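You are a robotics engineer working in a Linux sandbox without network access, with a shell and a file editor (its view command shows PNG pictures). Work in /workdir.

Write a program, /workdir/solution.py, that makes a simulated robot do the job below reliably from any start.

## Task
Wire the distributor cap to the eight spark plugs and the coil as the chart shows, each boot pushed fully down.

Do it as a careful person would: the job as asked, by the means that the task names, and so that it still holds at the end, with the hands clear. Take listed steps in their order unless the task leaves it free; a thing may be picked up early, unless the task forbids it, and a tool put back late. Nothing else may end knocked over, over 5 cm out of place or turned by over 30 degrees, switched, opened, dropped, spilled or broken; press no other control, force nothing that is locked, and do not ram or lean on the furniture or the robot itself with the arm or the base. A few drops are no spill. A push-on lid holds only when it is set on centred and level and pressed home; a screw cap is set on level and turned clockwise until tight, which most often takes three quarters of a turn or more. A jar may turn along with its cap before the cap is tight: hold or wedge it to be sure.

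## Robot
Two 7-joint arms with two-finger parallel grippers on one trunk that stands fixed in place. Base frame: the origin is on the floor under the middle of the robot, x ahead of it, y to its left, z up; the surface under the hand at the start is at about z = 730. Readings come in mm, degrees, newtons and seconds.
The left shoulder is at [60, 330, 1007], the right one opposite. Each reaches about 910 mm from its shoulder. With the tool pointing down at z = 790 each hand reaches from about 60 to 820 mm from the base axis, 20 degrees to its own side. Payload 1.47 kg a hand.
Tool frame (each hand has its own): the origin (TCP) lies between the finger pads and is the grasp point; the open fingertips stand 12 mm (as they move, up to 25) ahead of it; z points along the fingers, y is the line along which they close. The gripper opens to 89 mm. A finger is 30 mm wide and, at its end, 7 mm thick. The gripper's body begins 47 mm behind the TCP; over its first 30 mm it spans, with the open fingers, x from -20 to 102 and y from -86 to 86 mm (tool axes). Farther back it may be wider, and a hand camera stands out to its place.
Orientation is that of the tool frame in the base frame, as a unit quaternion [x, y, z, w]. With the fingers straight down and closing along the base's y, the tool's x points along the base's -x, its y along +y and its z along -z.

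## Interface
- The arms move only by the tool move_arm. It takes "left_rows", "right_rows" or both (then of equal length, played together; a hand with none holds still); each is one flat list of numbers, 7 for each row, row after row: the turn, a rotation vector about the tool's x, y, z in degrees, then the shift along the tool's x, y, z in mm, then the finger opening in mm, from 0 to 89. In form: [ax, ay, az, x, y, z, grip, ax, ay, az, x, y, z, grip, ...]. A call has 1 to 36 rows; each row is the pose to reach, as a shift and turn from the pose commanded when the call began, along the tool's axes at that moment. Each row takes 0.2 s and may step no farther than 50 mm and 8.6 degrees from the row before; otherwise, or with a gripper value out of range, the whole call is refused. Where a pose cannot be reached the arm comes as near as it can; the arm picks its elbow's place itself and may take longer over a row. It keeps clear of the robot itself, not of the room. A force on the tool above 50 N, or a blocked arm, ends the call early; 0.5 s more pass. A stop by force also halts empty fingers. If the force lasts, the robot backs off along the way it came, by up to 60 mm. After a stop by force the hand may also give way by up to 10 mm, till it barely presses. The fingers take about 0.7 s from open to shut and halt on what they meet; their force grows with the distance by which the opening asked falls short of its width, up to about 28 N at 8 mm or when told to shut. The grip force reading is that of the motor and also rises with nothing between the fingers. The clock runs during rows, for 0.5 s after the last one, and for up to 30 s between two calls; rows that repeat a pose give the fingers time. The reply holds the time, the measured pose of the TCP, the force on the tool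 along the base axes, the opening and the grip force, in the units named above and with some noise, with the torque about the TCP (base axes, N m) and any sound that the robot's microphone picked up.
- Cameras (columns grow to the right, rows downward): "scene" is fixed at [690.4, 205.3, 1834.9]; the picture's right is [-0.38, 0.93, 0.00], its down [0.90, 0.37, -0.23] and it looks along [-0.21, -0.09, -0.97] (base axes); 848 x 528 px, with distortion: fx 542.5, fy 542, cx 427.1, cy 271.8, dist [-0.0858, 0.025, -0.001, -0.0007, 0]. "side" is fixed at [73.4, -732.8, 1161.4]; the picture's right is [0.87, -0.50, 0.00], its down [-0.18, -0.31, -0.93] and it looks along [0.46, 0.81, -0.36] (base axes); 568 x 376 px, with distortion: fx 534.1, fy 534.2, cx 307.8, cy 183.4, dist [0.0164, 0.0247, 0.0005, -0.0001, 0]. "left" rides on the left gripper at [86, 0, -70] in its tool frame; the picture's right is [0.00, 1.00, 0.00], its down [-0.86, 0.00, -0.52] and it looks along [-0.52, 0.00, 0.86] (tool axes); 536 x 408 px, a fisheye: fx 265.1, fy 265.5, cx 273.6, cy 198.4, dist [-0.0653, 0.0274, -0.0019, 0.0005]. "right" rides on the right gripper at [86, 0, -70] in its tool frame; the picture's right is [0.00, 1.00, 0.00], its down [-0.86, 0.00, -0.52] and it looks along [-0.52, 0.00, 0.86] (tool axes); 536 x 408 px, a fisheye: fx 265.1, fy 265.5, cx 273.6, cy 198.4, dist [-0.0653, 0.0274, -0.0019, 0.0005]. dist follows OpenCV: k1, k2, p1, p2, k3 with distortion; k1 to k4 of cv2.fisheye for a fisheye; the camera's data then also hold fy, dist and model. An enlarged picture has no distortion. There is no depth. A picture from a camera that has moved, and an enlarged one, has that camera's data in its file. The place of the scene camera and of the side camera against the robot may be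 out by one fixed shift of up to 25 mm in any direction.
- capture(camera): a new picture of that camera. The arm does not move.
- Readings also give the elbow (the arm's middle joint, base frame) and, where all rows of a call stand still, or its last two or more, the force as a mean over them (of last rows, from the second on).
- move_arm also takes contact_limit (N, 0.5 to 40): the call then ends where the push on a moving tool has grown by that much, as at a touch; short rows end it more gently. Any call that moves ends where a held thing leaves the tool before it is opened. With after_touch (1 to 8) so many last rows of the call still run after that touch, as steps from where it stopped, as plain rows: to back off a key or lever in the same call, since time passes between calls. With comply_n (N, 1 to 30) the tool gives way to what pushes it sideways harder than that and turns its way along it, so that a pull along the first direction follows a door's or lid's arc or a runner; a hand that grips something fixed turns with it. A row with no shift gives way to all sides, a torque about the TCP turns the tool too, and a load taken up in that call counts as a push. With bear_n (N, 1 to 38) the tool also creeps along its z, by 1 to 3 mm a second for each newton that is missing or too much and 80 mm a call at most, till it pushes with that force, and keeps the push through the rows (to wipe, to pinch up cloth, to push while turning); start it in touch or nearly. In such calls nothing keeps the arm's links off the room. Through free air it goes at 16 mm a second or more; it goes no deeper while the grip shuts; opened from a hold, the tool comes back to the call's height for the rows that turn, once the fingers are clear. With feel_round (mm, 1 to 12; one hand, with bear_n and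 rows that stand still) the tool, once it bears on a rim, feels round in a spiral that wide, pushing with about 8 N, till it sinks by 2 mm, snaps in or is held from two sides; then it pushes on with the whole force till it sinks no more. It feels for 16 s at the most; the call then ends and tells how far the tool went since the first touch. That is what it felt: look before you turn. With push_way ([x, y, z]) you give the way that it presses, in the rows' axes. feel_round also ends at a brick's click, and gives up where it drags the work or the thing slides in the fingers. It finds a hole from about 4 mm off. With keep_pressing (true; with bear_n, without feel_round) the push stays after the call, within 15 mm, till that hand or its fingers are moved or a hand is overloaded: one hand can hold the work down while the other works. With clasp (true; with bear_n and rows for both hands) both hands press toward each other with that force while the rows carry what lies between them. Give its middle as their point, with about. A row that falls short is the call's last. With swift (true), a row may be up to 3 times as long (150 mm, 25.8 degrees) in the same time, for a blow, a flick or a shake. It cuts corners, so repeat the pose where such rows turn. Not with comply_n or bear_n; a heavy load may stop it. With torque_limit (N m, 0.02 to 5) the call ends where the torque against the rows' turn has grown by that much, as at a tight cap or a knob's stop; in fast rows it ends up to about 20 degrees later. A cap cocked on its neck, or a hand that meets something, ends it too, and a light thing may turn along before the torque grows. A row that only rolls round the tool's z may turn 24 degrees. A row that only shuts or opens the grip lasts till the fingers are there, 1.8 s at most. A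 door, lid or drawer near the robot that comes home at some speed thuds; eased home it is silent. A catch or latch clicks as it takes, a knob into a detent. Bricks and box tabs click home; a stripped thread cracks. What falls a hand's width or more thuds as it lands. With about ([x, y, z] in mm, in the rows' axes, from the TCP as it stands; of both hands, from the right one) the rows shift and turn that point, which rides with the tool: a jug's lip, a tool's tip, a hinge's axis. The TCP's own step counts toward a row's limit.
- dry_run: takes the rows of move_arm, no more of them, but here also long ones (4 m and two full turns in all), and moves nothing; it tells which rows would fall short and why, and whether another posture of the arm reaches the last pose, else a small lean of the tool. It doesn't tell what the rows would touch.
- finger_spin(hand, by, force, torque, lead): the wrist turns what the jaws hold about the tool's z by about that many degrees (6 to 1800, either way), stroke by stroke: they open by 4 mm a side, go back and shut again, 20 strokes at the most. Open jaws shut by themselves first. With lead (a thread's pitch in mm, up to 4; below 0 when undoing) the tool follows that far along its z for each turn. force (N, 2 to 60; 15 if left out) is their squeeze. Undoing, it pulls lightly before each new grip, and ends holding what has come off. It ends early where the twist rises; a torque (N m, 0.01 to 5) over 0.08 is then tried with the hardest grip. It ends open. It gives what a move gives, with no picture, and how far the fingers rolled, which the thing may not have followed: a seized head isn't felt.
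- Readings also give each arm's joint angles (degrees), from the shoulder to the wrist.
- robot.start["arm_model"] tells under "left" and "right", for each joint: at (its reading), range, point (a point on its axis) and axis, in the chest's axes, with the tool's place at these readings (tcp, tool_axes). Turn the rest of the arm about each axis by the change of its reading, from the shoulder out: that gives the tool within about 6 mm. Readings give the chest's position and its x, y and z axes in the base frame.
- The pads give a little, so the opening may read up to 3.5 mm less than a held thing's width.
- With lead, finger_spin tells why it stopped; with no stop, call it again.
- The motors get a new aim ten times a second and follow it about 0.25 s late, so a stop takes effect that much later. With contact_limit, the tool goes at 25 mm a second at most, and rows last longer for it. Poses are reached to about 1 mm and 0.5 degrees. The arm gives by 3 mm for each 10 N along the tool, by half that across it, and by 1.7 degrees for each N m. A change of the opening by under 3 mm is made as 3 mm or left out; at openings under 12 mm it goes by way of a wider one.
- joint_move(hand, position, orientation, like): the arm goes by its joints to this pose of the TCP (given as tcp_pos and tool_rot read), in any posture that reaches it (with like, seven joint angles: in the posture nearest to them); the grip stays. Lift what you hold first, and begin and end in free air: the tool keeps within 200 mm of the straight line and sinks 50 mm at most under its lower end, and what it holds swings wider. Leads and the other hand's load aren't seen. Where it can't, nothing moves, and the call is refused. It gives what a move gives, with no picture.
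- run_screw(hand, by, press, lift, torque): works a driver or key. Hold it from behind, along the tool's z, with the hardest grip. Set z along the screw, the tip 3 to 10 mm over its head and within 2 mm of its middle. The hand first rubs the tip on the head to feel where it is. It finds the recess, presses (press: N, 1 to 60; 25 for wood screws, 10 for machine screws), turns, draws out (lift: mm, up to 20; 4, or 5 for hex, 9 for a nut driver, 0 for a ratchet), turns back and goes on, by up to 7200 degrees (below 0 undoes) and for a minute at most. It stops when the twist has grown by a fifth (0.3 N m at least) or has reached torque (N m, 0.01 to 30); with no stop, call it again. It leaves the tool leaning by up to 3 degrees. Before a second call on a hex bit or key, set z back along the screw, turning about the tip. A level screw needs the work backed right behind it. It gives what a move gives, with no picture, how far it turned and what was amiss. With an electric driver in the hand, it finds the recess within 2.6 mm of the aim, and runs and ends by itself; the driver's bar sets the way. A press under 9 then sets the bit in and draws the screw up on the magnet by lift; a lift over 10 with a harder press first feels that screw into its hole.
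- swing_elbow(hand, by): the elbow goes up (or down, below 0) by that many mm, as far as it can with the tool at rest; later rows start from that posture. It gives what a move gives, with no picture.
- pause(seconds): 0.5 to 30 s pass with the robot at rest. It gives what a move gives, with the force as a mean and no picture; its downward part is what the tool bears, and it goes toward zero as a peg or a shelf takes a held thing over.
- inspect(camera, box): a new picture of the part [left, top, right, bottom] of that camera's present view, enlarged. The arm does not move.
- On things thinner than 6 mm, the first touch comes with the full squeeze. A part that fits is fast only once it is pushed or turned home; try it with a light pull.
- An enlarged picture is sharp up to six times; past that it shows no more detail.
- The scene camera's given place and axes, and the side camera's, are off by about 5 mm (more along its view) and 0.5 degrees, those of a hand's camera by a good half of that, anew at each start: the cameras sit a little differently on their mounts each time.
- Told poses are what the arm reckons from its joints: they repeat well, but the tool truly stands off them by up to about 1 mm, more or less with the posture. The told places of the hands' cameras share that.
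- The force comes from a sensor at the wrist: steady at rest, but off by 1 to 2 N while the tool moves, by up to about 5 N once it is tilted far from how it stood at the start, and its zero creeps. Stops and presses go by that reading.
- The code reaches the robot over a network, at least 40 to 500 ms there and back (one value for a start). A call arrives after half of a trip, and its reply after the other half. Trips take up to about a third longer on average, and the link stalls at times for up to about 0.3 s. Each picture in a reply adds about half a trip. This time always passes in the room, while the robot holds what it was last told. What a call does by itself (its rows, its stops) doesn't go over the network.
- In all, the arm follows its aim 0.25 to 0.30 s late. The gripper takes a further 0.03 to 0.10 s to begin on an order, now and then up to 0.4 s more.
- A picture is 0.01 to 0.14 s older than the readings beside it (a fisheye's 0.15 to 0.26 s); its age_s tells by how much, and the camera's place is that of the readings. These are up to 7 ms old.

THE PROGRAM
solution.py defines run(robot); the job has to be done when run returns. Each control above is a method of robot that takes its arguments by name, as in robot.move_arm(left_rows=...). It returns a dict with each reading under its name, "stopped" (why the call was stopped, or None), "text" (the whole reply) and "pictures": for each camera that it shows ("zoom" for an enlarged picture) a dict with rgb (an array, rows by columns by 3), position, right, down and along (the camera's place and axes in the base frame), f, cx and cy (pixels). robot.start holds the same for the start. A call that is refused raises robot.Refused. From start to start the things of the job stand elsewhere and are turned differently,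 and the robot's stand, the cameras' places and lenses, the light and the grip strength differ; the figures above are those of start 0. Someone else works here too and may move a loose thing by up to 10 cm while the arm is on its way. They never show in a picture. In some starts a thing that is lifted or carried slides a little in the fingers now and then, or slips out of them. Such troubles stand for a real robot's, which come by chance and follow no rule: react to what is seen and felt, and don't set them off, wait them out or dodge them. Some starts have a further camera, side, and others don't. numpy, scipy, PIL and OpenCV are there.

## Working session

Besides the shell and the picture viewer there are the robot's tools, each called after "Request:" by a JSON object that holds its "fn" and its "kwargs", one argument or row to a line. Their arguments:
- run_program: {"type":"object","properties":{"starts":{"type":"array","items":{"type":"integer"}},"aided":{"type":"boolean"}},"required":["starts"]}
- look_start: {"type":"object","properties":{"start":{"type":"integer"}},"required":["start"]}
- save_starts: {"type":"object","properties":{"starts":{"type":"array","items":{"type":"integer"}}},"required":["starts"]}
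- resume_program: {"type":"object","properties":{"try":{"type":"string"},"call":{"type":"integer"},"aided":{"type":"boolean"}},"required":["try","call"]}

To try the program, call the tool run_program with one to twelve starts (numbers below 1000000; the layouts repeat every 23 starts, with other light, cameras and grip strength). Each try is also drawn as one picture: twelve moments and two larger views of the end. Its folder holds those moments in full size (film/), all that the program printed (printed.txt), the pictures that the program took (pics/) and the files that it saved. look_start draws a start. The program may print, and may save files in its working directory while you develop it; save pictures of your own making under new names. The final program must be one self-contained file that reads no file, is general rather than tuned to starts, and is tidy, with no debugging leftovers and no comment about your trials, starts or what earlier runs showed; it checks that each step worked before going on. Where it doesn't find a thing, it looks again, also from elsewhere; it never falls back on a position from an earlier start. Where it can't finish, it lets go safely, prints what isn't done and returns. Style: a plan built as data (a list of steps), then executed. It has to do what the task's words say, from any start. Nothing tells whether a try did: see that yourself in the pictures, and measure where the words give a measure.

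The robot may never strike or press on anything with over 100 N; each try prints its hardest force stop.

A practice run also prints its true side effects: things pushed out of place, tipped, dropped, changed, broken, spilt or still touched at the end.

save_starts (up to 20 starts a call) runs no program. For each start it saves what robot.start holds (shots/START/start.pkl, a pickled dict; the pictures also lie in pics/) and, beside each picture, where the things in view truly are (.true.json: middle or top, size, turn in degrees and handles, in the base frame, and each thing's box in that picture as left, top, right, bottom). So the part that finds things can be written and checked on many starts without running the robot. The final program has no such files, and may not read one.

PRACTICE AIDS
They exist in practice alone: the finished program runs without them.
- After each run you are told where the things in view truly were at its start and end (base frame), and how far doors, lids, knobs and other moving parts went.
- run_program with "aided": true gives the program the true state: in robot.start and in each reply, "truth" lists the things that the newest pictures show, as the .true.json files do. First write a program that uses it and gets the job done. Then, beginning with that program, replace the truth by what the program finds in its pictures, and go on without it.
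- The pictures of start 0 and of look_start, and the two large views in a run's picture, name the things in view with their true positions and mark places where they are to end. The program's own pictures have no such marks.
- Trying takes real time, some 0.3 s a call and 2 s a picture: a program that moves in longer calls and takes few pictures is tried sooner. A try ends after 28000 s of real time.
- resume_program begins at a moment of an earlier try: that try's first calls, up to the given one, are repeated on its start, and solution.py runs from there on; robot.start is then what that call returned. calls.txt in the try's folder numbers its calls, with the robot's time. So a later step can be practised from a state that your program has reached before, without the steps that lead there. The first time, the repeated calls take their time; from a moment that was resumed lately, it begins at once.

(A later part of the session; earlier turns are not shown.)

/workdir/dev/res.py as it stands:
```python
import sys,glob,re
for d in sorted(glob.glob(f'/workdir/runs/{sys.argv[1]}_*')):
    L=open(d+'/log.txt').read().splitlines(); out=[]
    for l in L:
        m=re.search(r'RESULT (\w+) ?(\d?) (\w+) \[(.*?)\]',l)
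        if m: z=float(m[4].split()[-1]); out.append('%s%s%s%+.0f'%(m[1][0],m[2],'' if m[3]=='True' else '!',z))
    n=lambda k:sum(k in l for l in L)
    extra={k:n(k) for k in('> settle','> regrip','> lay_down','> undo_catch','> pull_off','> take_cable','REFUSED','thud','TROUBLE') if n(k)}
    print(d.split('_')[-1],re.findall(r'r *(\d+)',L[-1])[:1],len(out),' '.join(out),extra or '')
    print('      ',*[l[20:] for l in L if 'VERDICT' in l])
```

Request:
{"fn": "run_program", "kwargs": {
  "starts": [70,71,74,76,80,81,83,84,86,87,88,90],
  "aided": true
}}

```text
start 70: the program ran to its end; ended at 1416 s after 892 calls; force stops 0; side effects: none; picture: runs/018_start70/film.png
truly, at the start (base frame, mm): red plug lead middle [563.0, 257.0, 735.0]; long grey boot middle [404.0, 265.0, 739.0], turned -93.0 degrees; short black boot middle [713.0, 249.0, 741.0], turned -93.0 degrees; red plug lead middle [506.0, -186.0, 735.0]; long grey boot middle [349.0, -160.0, 740.0], turned -101.0 degrees; short black boot middle [655.0, -194.0, 741.0], turned -88.0 degrees; red plug lead middle [631.0, 314.0, 735.0]; long grey boot middle [475.0, 284.0, 739.0], turned -79.0 degrees; short black boot middle [778.0, 342.0, 741.0], turned -79.0 degrees; red plug lead middle [490.0, -182.0, 742.0]; long grey boot middle [357.0, -119.0, 741.0], turned -138.0 degrees; short black boot middle [631.0, -159.0, 742.0], turned -68.0 degrees; red plug lead middle [566.0, 355.0, 735.0]; long grey boot middle [407.0, 358.0, 739.0], turned -91.0 degrees; short black boot middle [716.0, 352.0, 741.0], turned -91.0 degrees; red plug lead middle [552.0, -282.0, 735.0]
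truly, at the end (base frame, mm): red plug lead middle [544.0, 72.0, 892.0]; long grey boot middle [597.0, 147.0, 819.0], turned 175.0 degrees; short black boot middle [484.0, -7.0, 829.0], turned -178.0 degrees; red plug lead middle [452.0, -34.0, 905.0]; long grey boot middle [446.0, -76.0, 819.0], turned 35.0 degrees; short black boot middle [459.0, 21.0, 830.0], turned 10.0 degrees; red plug lead middle [459.0, 102.0, 906.0]; long grey boot middle [459.0, 155.0, 819.0], turned 175.0 degrees; short black boot middle [461.0, 58.0, 829.0], turned -178.0 degrees; red plug lead middle [539.0, -1.0, 893.0]; long grey boot middle [584.0, -84.0, 819.0], turned -31.0 degrees; short black boot middle [489.0, 83.0, 829.0], turned 14.0 degrees; red plug lead middle [539.0, 75.0, 892.0]; long grey boot middle [551.0, 151.0, 819.0], turned 131.0 degrees; short black boot middle [521.0, -9.0, 829.0], turned -177.0 degrees; red plug lead middle [520.0, -1.0, 894.0]
leave: the lead has slipped in the right hand
fit_inner: the lead has slipped in the left hand
fit_inner: the lead has slipped in the right hand
All nine leads are fitted.

start 71: the program ran to its end; ended at 1803 s after 900 calls; force stops 0; side effects: none; picture: runs/018_start71/film.png
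truly, at the start (base frame, mm): red plug lead middle [564.0, 188.0, 770.0]; long grey boot middle [422.0, 166.0, 784.0], turned -104.0 degrees; short black boot middle [663.0, 286.0, 743.0], turned -36.0 degrees; red plug lead middle [613.0, -273.0, 746.0]; long grey boot middle [466.0, -220.0, 739.0], turned 68.0 degrees; short black boot middle [759.0, -279.0, 743.0], turned 84.0 degrees; red plug lead middle [473.0, 160.0, 785.0]; long grey boot middle [328.0, 184.0, 752.0], turned -122.0 degrees; short black boot middle [613.0, 157.0, 750.0], turned -74.0 degrees; red plug lead middle [540.0, -229.0, 735.0]; long grey boot middle [386.0, -256.0, 739.0], turned -88.0 degrees; short black boot middle [676.0, -168.0, 741.0], turned -58.0 degrees; red plug lead middle [461.0, 283.0, 735.0]; long grey boot middle [307.0, 242.0, 739.0], turned -75.0 degrees; short black boot middle [606.0, 322.0, 741.0], turned -75.0 degrees; red plug lead middle [507.0, -306.0, 736.0]
truly, at the end (base frame, mm): red plug lead middle [410.0, 70.0, 905.0]; long grey boot middle [401.0, 125.0, 819.0], turned 177.0 degrees; short black boot middle [419.0, 30.0, 829.0], turned -156.0 degrees; red plug lead middle [490.0, -17.0, 893.0]; long grey boot middle [473.0, -100.0, 819.0], turned -100.0 degrees; short black boot middle [479.0, 63.0, 829.0], turned 95.0 degrees; red plug lead middle [499.0, 79.0, 897.0]; long grey boot middle [447.0, 131.0, 819.0], turned 156.0 degrees; short black boot middle [509.0, 39.0, 830.0], turned -160.0 degrees; red plug lead middle [423.0, -52.0, 906.0]; long grey boot middle [427.0, -105.0, 819.0], turned 26.0 degrees; short black boot middle [423.0, -8.0, 829.0], turned 20.0 degrees; red plug lead middle [494.0, 60.0, 891.0]; long grey boot middle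 [538.0, 141.0, 819.0], turned 151.0 degrees; short black boot middle [453.0, -31.0, 830.0], turned -167.0 degrees; red plug lead middle [501.0, -21.0, 892.0]
fit_inner: the lead has slipped in the left hand
fit_inner: the lead has slipped in the left hand
fit_inner: the lead has slipped in the right hand
All nine leads are fitted.

start 74: the program ran to its end; ended at 1491 s after 902 calls; force stops 0; side effects: none; picture: runs/018_start74/film.png
truly, at the start (base frame, mm): red plug lead middle [540.0, 365.0, 735.0]; long grey boot middle [383.0, 343.0, 739.0], turned -82.0 degrees; short black boot middle [689.0, 385.0, 741.0], turned -82.0 degrees; red plug lead middle [593.0, -33.0, 735.0]; long grey boot middle [435.0, -21.0, 739.0], turned -94.0 degrees; short black boot middle [743.0, -45.0, 741.0], turned -94.0 degrees; red plug lead middle [482.0, 416.0, 735.0]; long grey boot middle [324.0, 408.0, 739.0], turned -87.0 degrees; short black boot middle [633.0, 424.0, 741.0], turned -87.0 degrees; red plug lead middle [612.0, -111.0, 735.0]; long grey boot middle [455.0, -89.0, 739.0], turned -96.0 degrees; short black boot middle [758.0, -146.0, 741.0], turned -108.0 degrees; red plug lead middle [568.0, 510.0, 735.0]; long grey boot middle [410.0, 493.0, 739.0], turned -84.0 degrees; short black boot middle [717.0, 527.0, 741.0], turned -84.0 degrees; red plug lead middle [567.0, -138.0, 735.0]
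truly, at the end (base frame, mm): red plug lead middle [435.0, 228.0, 906.0]; long grey boot middle [426.0, 280.0, 819.0], turned -173.0 degrees; short black boot middle [438.0, 183.0, 829.0], turned -163.0 degrees; red plug lead middle [443.0, 101.0, 906.0]; long grey boot middle [438.0, 47.0, 819.0], turned -5.0 degrees; short black boot middle [440.0, 145.0, 829.0], turned 25.0 degrees; red plug lead middle [522.0, 207.0, 894.0]; long grey boot middle [518.0, 284.0, 819.0], turned 180.0 degrees; short black boot middle [505.0, 122.0, 829.0], turned -171.0 degrees; red plug lead middle [517.0, 129.0, 891.0]; long grey boot middle [576.0, 55.0, 819.0], turned 33.0 degrees; short black boot middle [463.0, 210.0, 829.0], turned 13.0 degrees; red plug lead middle [524.0, 198.0, 891.0]; long grey boot middle [564.0, 286.0, 819.0], turned -179.0 degrees; short black boot middle [468.0, 120.0, 829.0], turned -172.0 degrees; red plug lead middle [507.0, 133.0, 892.0]
fit_inner: the lead has slipped in the left hand
leave: the lead has slipped in the right hand
fit_inner: the lead has slipped in the right hand
All nine leads are fitted.

start 76: the program ran to its end; ended at 4326 s after 2941 calls; force stops 2, the hardest at 50 N; side effects: w lead a on the floor; w lead b on the floor; picture: runs/018_start76/film.png
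truly, at the start (base frame, mm): red plug lead middle [451.0, 309.0, 735.0]; long grey boot middle [297.0, 271.0, 739.0], turned -76.0 degrees; short black boot middle [597.0, 345.0, 741.0], turned -76.0 degrees; red plug lead middle [500.0, -107.0, 735.0]; long grey boot middle [344.0, -135.0, 739.0], turned -80.0 degrees; short black boot middle [648.0, -81.0, 741.0], turned -80.0 degrees; red plug lead middle [512.0, 409.0, 735.0]; long grey boot middle [357.0, 374.0, 739.0], turned -77.0 degrees; short black boot middle [658.0, 444.0, 741.0], turned -74.0 degrees; red plug lead middle [525.0, -157.0, 735.0]; long grey boot middle [367.0, -177.0, 739.0], turned -83.0 degrees; short black boot middle [674.0, -138.0, 741.0], turned -83.0 degrees; red plug lead middle [422.0, 416.0, 735.0]; long grey boot middle [270.0, 370.0, 739.0], turned -76.0 degrees; short black boot middle [566.0, 459.0, 741.0], turned -74.0 degrees; red plug lead middle [601.0, -225.0, 735.0]
truly, at the end (base frame, mm): red plug lead middle [211.0, 267.0, 7.0]; long grey boot middle [158.0, 391.0, 10.0], turned -40.0 degrees; short black boot middle [293.0, 149.0, 14.0], turned -15.0 degrees; red plug lead middle [327.0, -376.0, 608.0]; long grey boot middle [349.0, -372.0, 746.0], turned -148.0 degrees; short black boot middle [328.0, -369.0, 478.0], turned -141.0 degrees; red plug lead middle [489.0, 137.0, 891.0]; long grey boot middle [528.0, 231.0, 836.0], turned 150.0 degrees; short black boot middle [461.0, 71.0, 826.0], turned 173.0 degrees; red plug lead middle [477.0, 67.0, 895.0]; long grey boot middle [468.0, -9.0, 819.0], turned 6.0 degrees; short black boot middle [470.0, 154.0, 829.0], turned 2.0 degrees; red plug lead middle [493.0, 141.0, 895.0]; long grey boot middle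 [481.0, 227.0, 819.0], turned -176.0 degrees; short black boot middle [484.0, 64.0, 831.0], turned -157.0 degrees; red plug lead middle [498.0, 74.0, 894.0]
has slipped in the left hand
fit_inner: the lead has slipped in the left hand
fit: the lead has slipped in the left hand
catch: the lead is caught on something
fit_inner: the boot does not snap home on tower 7
fit_inner: the tip of tower 7 is not felt in the boot
fit: the left arm did not arrive: it fell short
fit: the left arm did not arrive: it fell short
fit: the left arm did not arrive: it fell short
fit: the left arm did not arrive: it fell short
fit: the left arm did not arrive: it fell short
fit: the left arm did not arrive: it fell short
pick: no red lead lies within reach
pick: no red lead lies within reach
pick: no red lead lies within reach
pick: no red lead lies within reach
pick: no red lead lies within reach
pick: no red lead lies within reach
pick: no red lead lies within reach
pick: no red lead lies within reach
pick: no red lead lies within reach
pick: no red lead lies within reach
pick: no red lead lies within reach
pick: no red lead lies within reach
pick: no red lead lies within reach
pick: no red lead lies within reach
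pick: no red lead lies within reach
pick: no red lead lies within reach
pick: the boot is no longer where it was seen
pick: no red lead lies within reach
pick: no red lead lies within reach
pick: no red lead lies within reach
catch: the boot for plug 7 sits 15 mm off in the fingers
fit_inner: the boot for tower 7 sits 12 mm off in the fingers
pick: no red lead lies within reach
pick: no red lead lies within reach
pick: no red lead lies within reach
pick: no red lead lies within reach
pick: no red lead lies within reach
pick: no red lead lies within reach
pick: no red lead lies within reach
pick: no red lead lies within reach
pick: no red lead lies within reach
pick: no red lead lies within reach
pick: no red lead lies within reach
pick: no red lead lies within reach
pick: no red lead lies within reach
pick: no red lead lies within reach
pick: no red lead lies within reach
pick: no red lead lies within reach
pick: no red lead lies within reach
pick: no red lead lies within reach
catch: the left arm finds no free way
catch: the hanging boot does not show clearly
catch: the hanging boot does not show clearly
catch: the left fingers closed to 0 mm
pick: no red lead lies within reach
pick: no red lead lies within reach
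pick: no red lead lies within reach
pick: no red lead lies within reach
pick: no red lead lies within reach
pick: no red lead lies within reach
Not done: tower 7 to plug 7, tower 1 to plug 1, tower 2 to plug 2

start 80: the program ran to its end; ended at 1402 s after 887 calls; force stops 0; side effects: none; picture: runs/018_start80/film.png
truly, at the start (base frame, mm): red plug lead middle [503.0, 276.0, 735.0]; long grey boot middle [345.0, 284.0, 739.0], turned -93.0 degrees; short black boot middle [653.0, 267.0, 741.0], turned -93.0 degrees; red plug lead middle [515.0, -136.0, 735.0]; long grey boot middle [356.0, -139.0, 739.0], turned -89.0 degrees; short black boot middle [665.0, -133.0, 741.0], turned -89.0 degrees; red plug lead middle [508.0, 329.0, 735.0]; long grey boot middle [351.0, 348.0, 739.0], turned -97.0 degrees; short black boot middle [657.0, 310.0, 741.0], turned -97.0 degrees; red plug lead middle [582.0, -229.0, 739.0]; long grey boot middle [433.0, -283.0, 752.0], turned 113.0 degrees; short black boot middle [725.0, -183.0, 743.0], turned 106.0 degrees; red plug lead middle [575.0, 405.0, 735.0]; long grey boot middle [416.0, 400.0, 739.0], turned -88.0 degrees; short black boot middle [725.0, 409.0, 741.0], turned -88.0 degrees; red plug lead middle [450.0, -224.0, 735.0]
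truly, at the end (base frame, mm): red plug lead middle [432.0, 146.0, 906.0]; long grey boot middle [431.0, 199.0, 819.0], turned 176.0 degrees; short black boot middle [434.0, 102.0, 829.0], turned -178.0 degrees; red plug lead middle [525.0, 23.0, 903.0]; long grey boot middle [514.0, -36.0, 819.0], turned -2.0 degrees; short black boot middle [523.0, 61.0, 829.0], turned -8.0 degrees; red plug lead middle [513.0, 109.0, 895.0]; long grey boot middle [523.0, 196.0, 819.0], turned 177.0 degrees; short black boot middle [495.0, 35.0, 829.0], turned -177.0 degrees; red plug lead middle [492.0, 46.0, 893.0]; long grey boot middle [468.0, -35.0, 819.0], turned -172.0 degrees; short black boot middle [499.0, 126.0, 829.0], turned 157.0 degrees; red plug lead middle [509.0, 118.0, 891.0]; long grey boot middle [569.0, 194.0, 819.0], turned 120.0 degrees; short black boot middle [458.0, 37.0, 829.0], turned -177.0 degrees; red plug lead middle [501.0, 35.0, 888.0]
fit_inner: the lead has slipped in the right hand
fit_inner: the lead has slipped in the left hand
catch: the hanging boot does not show clearly
fit_inner: the lead has slipped in the right hand
All nine leads are fitted.

start 81: the program ran to its end; ended at 1596 s after 865 calls; force stops 0; side effects: none; picture: runs/018_start81/film.png
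truly, at the start (base frame, mm): red plug lead middle [532.0, 268.0, 735.0]; long grey boot middle [377.0, 303.0, 739.0], turned -101.0 degrees; short black boot middle [677.0, 230.0, 741.0], turned -106.0 degrees; red plug lead middle [469.0, -138.0, 735.0]; long grey boot middle [310.0, -127.0, 739.0], turned -94.0 degrees; short black boot middle [619.0, -148.0, 741.0], turned -94.0 degrees; red plug lead middle [521.0, 330.0, 735.0]; long grey boot middle [363.0, 341.0, 739.0], turned -94.0 degrees; short black boot middle [671.0, 318.0, 741.0], turned -94.0 degrees; red plug lead middle [456.0, -189.0, 735.0]; long grey boot middle [298.0, -174.0, 739.0], turned -96.0 degrees; short black boot middle [606.0, -204.0, 741.0], turned -96.0 degrees; red plug lead middle [514.0, 388.0, 735.0]; long grey boot middle [356.0, 402.0, 739.0], turned -95.0 degrees; short black boot middle [664.0, 375.0, 741.0], turned -95.0 degrees; red plug lead middle [566.0, -233.0, 735.0]
truly, at the end (base frame, mm): red plug lead middle [495.0, 91.0, 892.0]; long grey boot middle [550.0, 168.0, 819.0], turned 172.0 degrees; short black boot middle [427.0, 21.0, 829.0], turned 177.0 degrees; red plug lead middle [482.0, 23.0, 892.0]; long grey boot middle [523.0, -62.0, 819.0], turned -9.0 degrees; short black boot middle [438.0, 111.0, 829.0], turned 25.0 degrees; red plug lead middle [411.0, 131.0, 906.0]; long grey boot middle [413.0, 184.0, 819.0], turned 170.0 degrees; short black boot middle [409.0, 87.0, 829.0], turned 178.0 degrees; red plug lead middle [469.0, 26.0, 892.0]; long grey boot middle [432.0, -51.0, 819.0], turned -9.0 degrees; short black boot middle [475.0, 106.0, 829.0], turned -12.0 degrees; red plug lead middle [475.0, 127.0, 904.0]; long grey boot middle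 [459.0, 179.0, 819.0], turned 173.0 degrees; short black boot middle [498.0, 77.0, 829.0], turned 161.0 degrees; red plug lead middle [403.0, -2.0, 904.0]
fit_inner: the lead has slipped in the right hand
fit_inner: the lead has slipped in the left hand
leave: the lead has slipped in the right hand
All nine leads are fitted.

start 83: the program ran to its end; ended at 1433 s after 860 calls; force stops 0; side effects: none; picture: runs/018_start83/film.png
truly, at the start (base frame, mm): red plug lead middle [490.0, 170.0, 735.0]; long grey boot middle [332.0, 160.0, 739.0], turned -86.0 degrees; short black boot middle [640.0, 180.0, 741.0], turned -86.0 degrees; red plug lead middle [516.0, -207.0, 735.0]; long grey boot middle [357.0, -206.0, 739.0], turned -90.0 degrees; short black boot middle [666.0, -208.0, 741.0], turned -90.0 degrees; red plug lead middle [478.0, 253.0, 735.0]; long grey boot middle [319.0, 256.0, 739.0], turned -91.0 degrees; short black boot middle [628.0, 250.0, 741.0], turned -91.0 degrees; red plug lead middle [487.0, -269.0, 735.0]; long grey boot middle [329.0, -274.0, 739.0], turned -88.0 degrees; short black boot middle [638.0, -264.0, 741.0], turned -88.0 degrees; red plug lead middle [462.0, 294.0, 735.0]; long grey boot middle [303.0, 292.0, 739.0], turned -90.0 degrees; short black boot middle [612.0, 295.0, 741.0], turned -90.0 degrees; red plug lead middle [581.0, -376.0, 735.0]
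truly, at the end (base frame, mm): red plug lead middle [411.0, 44.0, 906.0]; long grey boot middle [403.0, 96.0, 819.0], turned 180.0 degrees; short black boot middle [415.0, -1.0, 830.0], turned -173.0 degrees; red plug lead middle [419.0, -82.0, 906.0]; long grey boot middle [415.0, -136.0, 819.0], turned 0.0 degrees; short black boot middle [416.0, -38.0, 829.0], turned 18.0 degrees; red plug lead middle [503.0, 15.0, 891.0]; long grey boot middle [540.0, 103.0, 819.0], turned -179.0 degrees; short black boot middle [445.0, -63.0, 830.0], turned 171.0 degrees; red plug lead middle [481.0, -49.0, 892.0]; long grey boot middle [461.0, -134.0, 819.0], turned 2.0 degrees; short black boot middle [477.0, 29.0, 830.0], turned -4.0 degrees; red plug lead middle [502.0, 17.0, 892.0]; long grey boot middle [494.0, 101.0, 819.0], turned -179.0 degrees; short black boot middle [482.0, -62.0, 829.0], turned -171.0 degrees; red plug lead middle [497.0, -54.0, 893.0]
fit_inner: the lead has slipped in the right hand
fit_inner: the lead has slipped in the left hand
fit_inner: the lead has slipped in the right hand
All nine leads are fitted.

start 84: the program ran to its end; ended at 1495 s after 926 calls; force stops 0; side effects: none; picture: runs/018_start84/film.png
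truly, at the start (base frame, mm): red plug lead middle [630.0, 216.0, 736.0]; long grey boot middle [474.0, 196.0, 740.0], turned -76.0 degrees; short black boot middle [778.0, 201.0, 741.0], turned -103.0 degrees; red plug lead middle [504.0, -192.0, 735.0]; long grey boot middle [346.0, -179.0, 739.0], turned -95.0 degrees; short black boot middle [654.0, -205.0, 741.0], turned -95.0 degrees; red plug lead middle [513.0, 207.0, 735.0]; long grey boot middle [361.0, 252.0, 739.0], turned -105.0 degrees; short black boot middle [659.0, 169.0, 741.0], turned -101.0 degrees; red plug lead middle [560.0, -297.0, 735.0]; long grey boot middle [404.0, -271.0, 739.0], turned -99.0 degrees; short black boot middle [709.0, -322.0, 741.0], turned -100.0 degrees; red plug lead middle [668.0, 331.0, 735.0]; long grey boot middle [510.0, 319.0, 739.0], turned -86.0 degrees; short black boot middle [818.0, 343.0, 741.0], turned -86.0 degrees; red plug lead middle [541.0, -399.0, 735.0]
truly, at the end (base frame, mm): red plug lead middle [448.0, 62.0, 906.0]; long grey boot middle [446.0, 115.0, 819.0], turned -175.0 degrees; short black boot middle [446.0, 18.0, 829.0], turned 175.0 degrees; red plug lead middle [521.0, -43.0, 894.0]; long grey boot middle [568.0, -125.0, 819.0], turned -7.0 degrees; short black boot middle [475.0, 42.0, 830.0], turned -8.0 degrees; red plug lead middle [521.0, 35.0, 890.0]; long grey boot middle [584.0, 106.0, 819.0], turned 121.0 degrees; short black boot middle [468.0, -48.0, 829.0], turned -179.0 degrees; red plug lead middle [439.0, -62.0, 906.0]; long grey boot middle [431.0, -116.0, 819.0], turned 4.0 degrees; short black boot middle [444.0, -20.0, 829.0], turned 9.0 degrees; red plug lead middle [530.0, 24.0, 896.0]; long grey boot middle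 [538.0, 109.0, 819.0], turned 173.0 degrees; short black boot middle [506.0, -50.0, 829.0], turned -178.0 degrees; red plug lead middle [503.0, -39.0, 895.0]
fit_inner: the lead has slipped in the left hand
fit_inner: the lead has slipped in the right hand
leave: the lead has slipped in the left hand
All nine leads are fitted.

start 86: the program ran to its end; ended at 3406 s after 1890 calls; force stops 0; side effects: none; picture: runs/018_start86/film.png
truly, at the start (base frame, mm): red plug lead middle [605.0, 299.0, 735.0]; long grey boot middle [449.0, 328.0, 739.0], turned -101.0 degrees; short black boot middle [753.0, 271.0, 741.0], turned -101.0 degrees; red plug lead middle [526.0, -102.0, 735.0]; long grey boot middle [374.0, -55.0, 739.0], turned -107.0 degrees; short black boot middle [670.0, -147.0, 741.0], turned -107.0 degrees; red plug lead middle [667.0, 365.0, 735.0]; long grey boot middle [515.0, 411.0, 739.0], turned -107.0 degrees; short black boot middle [811.0, 322.0, 741.0], turned -107.0 degrees; red plug lead middle [521.0, -159.0, 735.0]; long grey boot middle [368.0, -115.0, 739.0], turned -106.0 degrees; short black boot middle [665.0, -200.0, 741.0], turned -106.0 degrees; red plug lead middle [630.0, 422.0, 735.0]; long grey boot middle [479.0, 473.0, 739.0], turned -109.0 degrees; short black boot middle [772.0, 373.0, 741.0], turned -109.0 degrees; red plug lead middle [534.0, -223.0, 735.0]
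truly, at the end (base frame, mm): red plug lead middle [574.0, 132.0, 895.0]; long grey boot middle [595.0, 216.0, 819.0], turned 164.0 degrees; short black boot middle [533.0, 65.0, 829.0], turned 171.0 degrees; red plug lead middle [494.0, 184.0, 905.0]; long grey boot middle [506.0, 239.0, 819.0], turned 164.0 degrees; short black boot middle [487.0, 144.0, 829.0], turned 167.0 degrees; red plug lead middle [558.0, 176.0, 904.0]; long grey boot middle [550.0, 228.0, 819.0], turned 164.0 degrees; short black boot middle [575.0, 121.0, 829.0], turned 151.0 degrees; red plug lead middle [571.0, 47.0, 898.0]; long grey boot middle [536.0, -8.0, 819.0], turned -16.0 degrees; short black boot middle [566.0, 85.0, 829.0], turned -21.0 degrees; red plug lead middle [452.0, 612.0, 610.0]; long grey boot middle [477.0, 607.0, 746.0], turned 99.0 degrees; short black boot middle [461.0, 603.0, 462.0], turned 82.0 degrees; red plug lead middle [534.0, 76.0, 894.0]
fit: injected, still held
fit: the boot does not snap home on plug 3
leave: the lead has slipped in the right hand
pick: the left fingers met something on their way
pick: the left fingers met something on their way
catch: the hanging boot does not show clearly
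catch: the hanging boot does not show clearly
catch: the hanging boot does not show clearly
catch: the hanging boot does not show clearly
fit_inner: the lead has slipped in the right hand
pick: no red lead lies within reach
pick: no red lead lies within reach
pick: no red lead lies within reach
pick: no red lead lies within reach
pick: no red lead lies within reach
pick: no red lead lies within reach
pick: no red lead lies within reach
pick: no red lead lies within reach
pick: no red lead lies within reach
pick: no red lead lies within reach
pick: no red lead lies within reach
pick: no red lead lies within reach
pick: no red lead lies within reach
pick: no red lead lies within reach
pick: no red lead lies within reach
pick: no red lead lies within reach
pick: no red lead lies within reach
pick: no red lead lies within reach
pick: no red lead lies within reach
pick: no red lead lies within reach
Not done: tower 2 to plug 2

start 87: the program ran to its end; ended at 1379 s after 897 calls; force stops 0; side effects: none; picture: runs/018_start87/film.png
truly, at the start (base frame, mm): red plug lead middle [622.0, 255.0, 735.0]; long grey boot middle [469.0, 298.0, 739.0], turned -106.0 degrees; short black boot middle [766.0, 214.0, 741.0], turned -106.0 degrees; red plug lead middle [536.0, -125.0, 735.0]; long grey boot middle [379.0, -100.0, 739.0], turned -99.0 degrees; short black boot middle [684.0, -150.0, 741.0], turned -99.0 degrees; red plug lead middle [555.0, 343.0, 735.0]; long grey boot middle [397.0, 360.0, 739.0], turned -96.0 degrees; short black boot middle [705.0, 327.0, 741.0], turned -96.0 degrees; red plug lead middle [513.0, -203.0, 735.0]; long grey boot middle [357.0, -177.0, 739.0], turned -100.0 degrees; short black boot middle [661.0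, -228.0, 741.0], turned -100.0 degrees; red plug lead middle [592.0, 392.0, 735.0]; long grey boot middle [434.0, 409.0, 739.0], turned -96.0 degrees; short black boot middle [741.0, 375.0, 741.0], turned -96.0 degrees; red plug lead middle [529.0, -260.0, 735.0]
truly, at the end (base frame, mm): red plug lead middle [472.0, 146.0, 905.0]; long grey boot middle [474.0, 189.0, 819.0], turned 172.0 degrees; short black boot middle [471.0, 92.0, 829.0], turned 179.0 degrees; red plug lead middle [470.0, 1.0, 904.0]; long grey boot middle [451.0, -42.0, 819.0], turned -7.0 degrees; short black boot middle [467.0, 54.0, 829.0], turned 8.0 degrees; red plug lead middle [534.0, 133.0, 903.0]; long grey boot middle [520.0, 185.0, 819.0], turned 173.0 degrees; short black boot middle [561.0, 83.0, 829.0], turned 159.0 degrees; red plug lead middle [566.0, 11.0, 899.0]; long grey boot middle [542.0, -51.0, 819.0], turned -5.0 degrees; short black boot middle [557.0, 45.0, 829.0], turned -12.0 degrees; red plug lead middle [558.0, 94.0, 895.0]; long grey boot middle [565.0, 180.0, 819.0], turned 173.0 degrees; short black boot middle [529.0, 22.0, 830.0], turned -180.0 degrees; red plug lead middle [528.0, 32.0, 895.0]
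fit_inner: the lead has slipped in the left hand
leave: the lead has slipped in the left hand
fit_inner: the lead has slipped in the right hand
All nine leads are fitted.

start 88: the program ran to its end; ended at 1682 s after 988 calls; force stops 0; side effects: none; picture: runs/018_start88/film.png
truly, at the start (base frame, mm): red plug lead middle [509.0, 249.0, 735.0]; long grey boot middle [356.0, 209.0, 739.0], turned -75.0 degrees; short black boot middle [655.0, 287.0, 741.0], turned -75.0 degrees; red plug lead middle [641.0, -140.0, 735.0]; long grey boot middle [483.0, -159.0, 739.0], turned -83.0 degrees; short black boot middle [790.0, -121.0, 741.0], turned -83.0 degrees; red plug lead middle [470.0, 303.0, 735.0]; long grey boot middle [320.0, 250.0, 739.0], turned -71.0 degrees; short black boot middle [612.0, 352.0, 741.0], turned -71.0 degrees; red plug lead middle [598.0, -192.0, 735.0]; long grey boot middle [445.0, -235.0, 739.0], turned -74.0 degrees; short black boot middle [742.0, -151.0, 741.0], turned -74.0 degrees; red plug lead middle [548.0, 386.0, 735.0]; long grey boot middle [400.0, 330.0, 739.0], turned -63.0 degrees; short black boot middle [695.0, 415.0, 741.0], turned -83.0 degrees; red plug lead middle [742.0, -261.0, 735.0]
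truly, at the end (base frame, mm): red plug lead middle [563.0, 85.0, 891.0]; long grey boot middle [581.0, 177.0, 819.0], turned -172.0 degrees; short black boot middle [522.0, -5.0, 830.0], turned -151.0 degrees; red plug lead middle [504.0, -29.0, 905.0]; long grey boot middle [507.0, -82.0, 819.0], turned -2.0 degrees; short black boot middle [489.0, 14.0, 829.0], turned 37.0 degrees; red plug lead middle [466.0, 92.0, 906.0]; long grey boot middle [448.0, 142.0, 819.0], turned -164.0 degrees; short black boot middle [479.0, 50.0, 829.0], turned -159.0 degrees; red plug lead middle [557.0, 14.0, 893.0]; long grey boot middle [551.0, -70.0, 819.0], turned 12.0 degrees; short black boot middle [534.0, 92.0, 829.0], turned 10.0 degrees; red plug lead middle [562.0, 88.0, 892.0]; long grey boot middle [537.0, 166.0, 819.0], turned -165.0 degrees; short black boot middle [558.0, 4.0, 830.0], turned -161.0 degrees; red plug lead middle [574.0, 20.0, 893.0]
fit_inner: the lead has slipped in the left hand
fit_inner: the lead has slipped in the left hand
fit: injected, still held
fit: the boot for plug 5 sits 16 mm off in the fingers
pick: the left arm finds no free way
pick: the left arm finds no free way
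All nine leads are fitted.

start 90: the program ran to its end; ended at 1725 s after 899 calls; force stops 0; side effects: none; picture: runs/018_start90/film.png
truly, at the start (base frame, mm): red plug lead middle [494.0, 241.0, 735.0]; long grey boot middle [336.0, 234.0, 739.0], turned -87.0 degrees; short black boot middle [645.0, 248.0, 741.0], turned -87.0 degrees; red plug lead middle [626.0, -165.0, 735.0]; long grey boot middle [467.0, -172.0, 739.0], turned -87.0 degrees; short black boot middle [776.0, -159.0, 741.0], turned -87.0 degrees; red plug lead middle [484.0, 294.0, 735.0]; long grey boot middle [326.0, 283.0, 739.0], turned -86.0 degrees; short black boot middle [634.0, 304.0, 741.0], turned -86.0 degrees; red plug lead middle [532.0, -216.0, 735.0]; long grey boot middle [376.0, -243.0, 739.0], turned -81.0 degrees; short black boot middle [680.0, -192.0, 741.0], turned -81.0 degrees; red plug lead middle [501.0, 365.0, 735.0]; long grey boot middle [344.0, 339.0, 739.0], turned -81.0 degrees; short black boot middle [649.0, 389.0, 741.0], turned -81.0 degrees; red plug lead middle [632.0, -293.0, 735.0]
truly, at the end (base frame, mm): red plug lead middle [429.0, 95.0, 906.0]; long grey boot middle [420.0, 148.0, 819.0], turned -175.0 degrees; short black boot middle [437.0, 52.0, 829.0], turned -169.0 degrees; red plug lead middle [444.0, -28.0, 906.0]; long grey boot middle [445.0, -82.0, 819.0], turned 14.0 degrees; short black boot middle [442.0, 15.0, 829.0], turned 21.0 degrees; red plug lead middle [510.0, 85.0, 890.0]; long grey boot middle [557.0, 163.0, 819.0], turned 143.0 degrees; short black boot middle [471.0, -9.0, 829.0], turned -169.0 degrees; red plug lead middle [505.0, 7.0, 894.0]; long grey boot middle [491.0,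 -78.0, 819.0], turned 5.0 degrees; short black boot middle [498.0, 86.0, 829.0], turned 1.0 degrees; red plug lead middle [511.0, 80.0, 893.0]; long grey boot middle [512.0, 158.0, 819.0], turned 153.0 degrees; short black boot middle [508.0, -5.0, 829.0], turned -168.0 degrees; red plug lead middle [522.0, 5.0, 893.0]
fit: injected, still held
fit_inner: the lead has slipped in the left hand
fit_inner: the lead has slipped in the left hand
All nine leads are fitted.
```

```bash
cd /workdir && python3 dev/res.py 018; wc -l src/*.py; ls runs | tail -15
```

```text
start70 ['4303'] 19 t6-0 p6+1 t3+0 p3+1 c+2 c-1 c+1 t5+0 p5+1 t4+1 p4+1 t7-0 p7+0 t8+1 p8-2 t1+1 p1+1 t2+2 p2+1 {'> regrip': 3, '> pull_off': 1, 'TROUBLE': 7}
       VERDICT 10 t1+0 p1+1 t8+0 p8+1 t5+0 p5+1 t7+0 p7+1 t2+1 p2+1
start71 ['5064'] 18 t6+3 p6+1 t3+1 p3+2 c+1 c+1 t5-0 p5+1 t4-0 p4+1 t7+1 p7+1 t8+0 p8+2 t1-0 p1+1 t2+3 p2+0 {'> settle': 2, '> regrip': 4, 'TROUBLE': 8}
       VERDICT 10 t1-0 p1+1 t4-0 p4+1 t3+1 p3+1 t7+1 p7+1 t2-0 p2+1
start74 ['4423'] 19 t6+2 p6+0 t3-0 p3+2 c+0 c-0 c-1 t5-1 p5+1 t4+4 p4+1 t7-0 p7+1 t8-1 p8-0 t1+1 p1-1 t2+0 p2-11 {'> regrip': 2, '> lay_down': 1, '> pull_off': 1, '> take_cable': 1, 'TROUBLE': 5}
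       VERDICT 10 t1+0 p1+1 t8+0 p8+1 t5+0 p5+1 t7+0 p7+1 t2+0 p2+1
start76 ['11220'] 16 t6+0 p6+0 t3+1 p3+1 c+1 c+0 t5+2 p5+0 t4+0 p4+1 t7+1 t7+0 t7+1 t7+1 t8-1 p8+1 {'> settle': 8, '> regrip': 5, '> lay_down': 4, '> undo_catch': 5, '> pull_off': 4, 'thud': 2, 'TROUBLE': 77}
       VERDICT 6 t4-0 p4+1 t5+2 p5+1 t7-3 p7+18
start80 ['4421'] 18 t6-1 p6+2 t3+2 p3+2 c-0 c+6 t5+0 p5+0 t4-0 p4+1 t7+1 p7+1 t8-1 p8+5 t1+1 p1+1 t2+1 p2+2 {'> settle': 3, 'TROUBLE': 9}
       VERDICT 10 t1+0 p1+1 t4+0 p4+1 t6+0 p6+1 t5+0 p5+1 t7+0 p7+1
start81 ['4684'] 19 t6+1 p6+1 t3+1 p3+1 c+2 c+3 t5+1 p5+0 t4+1 p4+1 t7+1 p7+0 t8+0 p8+2 t1+0 p1+1 t2+1 t2-0 p2+2 {'> regrip': 1, '> pull_off': 1, 'TROUBLE': 7}
       VERDICT 10 t1-0 p1+1 t8-0 p8+1 t4-0 p4+1 t3-0 p3+1 t7-0 p7+1
start83 ['4326'] 18 t6+1 p6+0 t3+1 p3+2 c+2 c-0 t5+1 p5+1 t4+2 p4-0 t7-4 p7+2 t8+2 p8+1 t1+2 p1+1 t2+1 p2-5 {'> settle': 1, '> regrip': 1, 'TROUBLE': 8}
       VERDICT 10 t1+1 p1+1 t4+1 p4+1 t5+0 p5+1 t7+1 p7+1 t2+0 p2+1
start84 ['4555'] 19 t6+1 p6+1 t3-1 p3-0 c+2 c+3 t5-1 p5-1 t4+0 p4+2 t7+1 t7-1 p7+2 t8+2 p8+0 t1-0 p1-4 t2-0 p2+0 {'> settle': 3, '> regrip': 3, '> pull_off': 1, 'TROUBLE': 5}
       VERDICT 10 t1+0 p1+1 t8+1 p8+1 t5+0 p5+1 t7+0 p7+1 t2+0 p2+1
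start86 ['8019'] 18 t6+1 p6+1 t3+1 t3+0 p3+1 c+2 c-0 c+1 t5+0 p5+2 t4+1 p4+1 t7+1 p7+0 t8+1 p8+1 t1+2 p1+1 {'> settle': 5, '> regrip': 4, '> lay_down': 4, '> undo_catch': 1, '> pull_off': 2, '> take_cable': 2, 'thud': 2, 'TROUBLE': 37}
       VERDICT 8 t1-0 p1+1 t3-0 p3+1 t6-0 p6+1 t5-0 p5+1
start87 ['4283'] 19 t6+3 p6+1 t3-0 p3+1 c-0 c+2 t5+1 p5+2 t4+3 p4+2 t7+1 p7+2 t8+1 p8+2 t1+1 t1-0 p1+5 t2-0 p2-1 {'> settle': 2, '> regrip': 1, '> pull_off': 1, 'TROUBLE': 5}
       VERDICT 10 t1-0 p1+1 t3-0 p3+1 t6-0 p6+1 t5+1 p5+1 t2-0 p2+1
start88 ['4941'] 19 t6+0 p6+2 t3+0 p3+0 c+1 c+1 t5-1 t5-0 p5+2 t4-0 p4+1 t7+1 p7-8 t8+2 p8+3 t1-1 p1-2 t2+1 p2-1 {'> regrip': 5, '> lay_down': 2, '> undo_catch': 1, '> pull_off': 1, '> take_cable': 1, 'TROUBLE': 15}
       VERDICT 10 t1-0 p1+1 t4-0 p4+1 t5+1 p5+1 t7+1 p7+1 t2-0 p2+1
start90 ['4866'] 18 t6+2 p6+1 t3+1 p3+2 c+0 c-3 t5+1 p5+2 t4+1 p4+1 t7+1 p7+3 t8+1 p8+0 t1+0 p1+2 t2+1 p2+1 {'> settle': 2, '> regrip': 4, 'TROUBLE': 7}
       VERDICT 10 t1-0 p1+1 t4-0 p4+1 t5-0 p5+1 t7-0 p7+1 t2-0 p2+1
   88 src/p1_geometry.py
   91 src/p2_camera.py
  258 src/p3_boots.py
  157 src/p4_bench.py
  448 src/p5_arms.py
  755 src/p6_job.py
 1797 total
017_start63
017_start66
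017_start68
018_start70
018_start71
018_start74
018_start76
018_start80
018_start81
018_start83
018_start84
018_start86
018_start87
018_start88
018_start90
```

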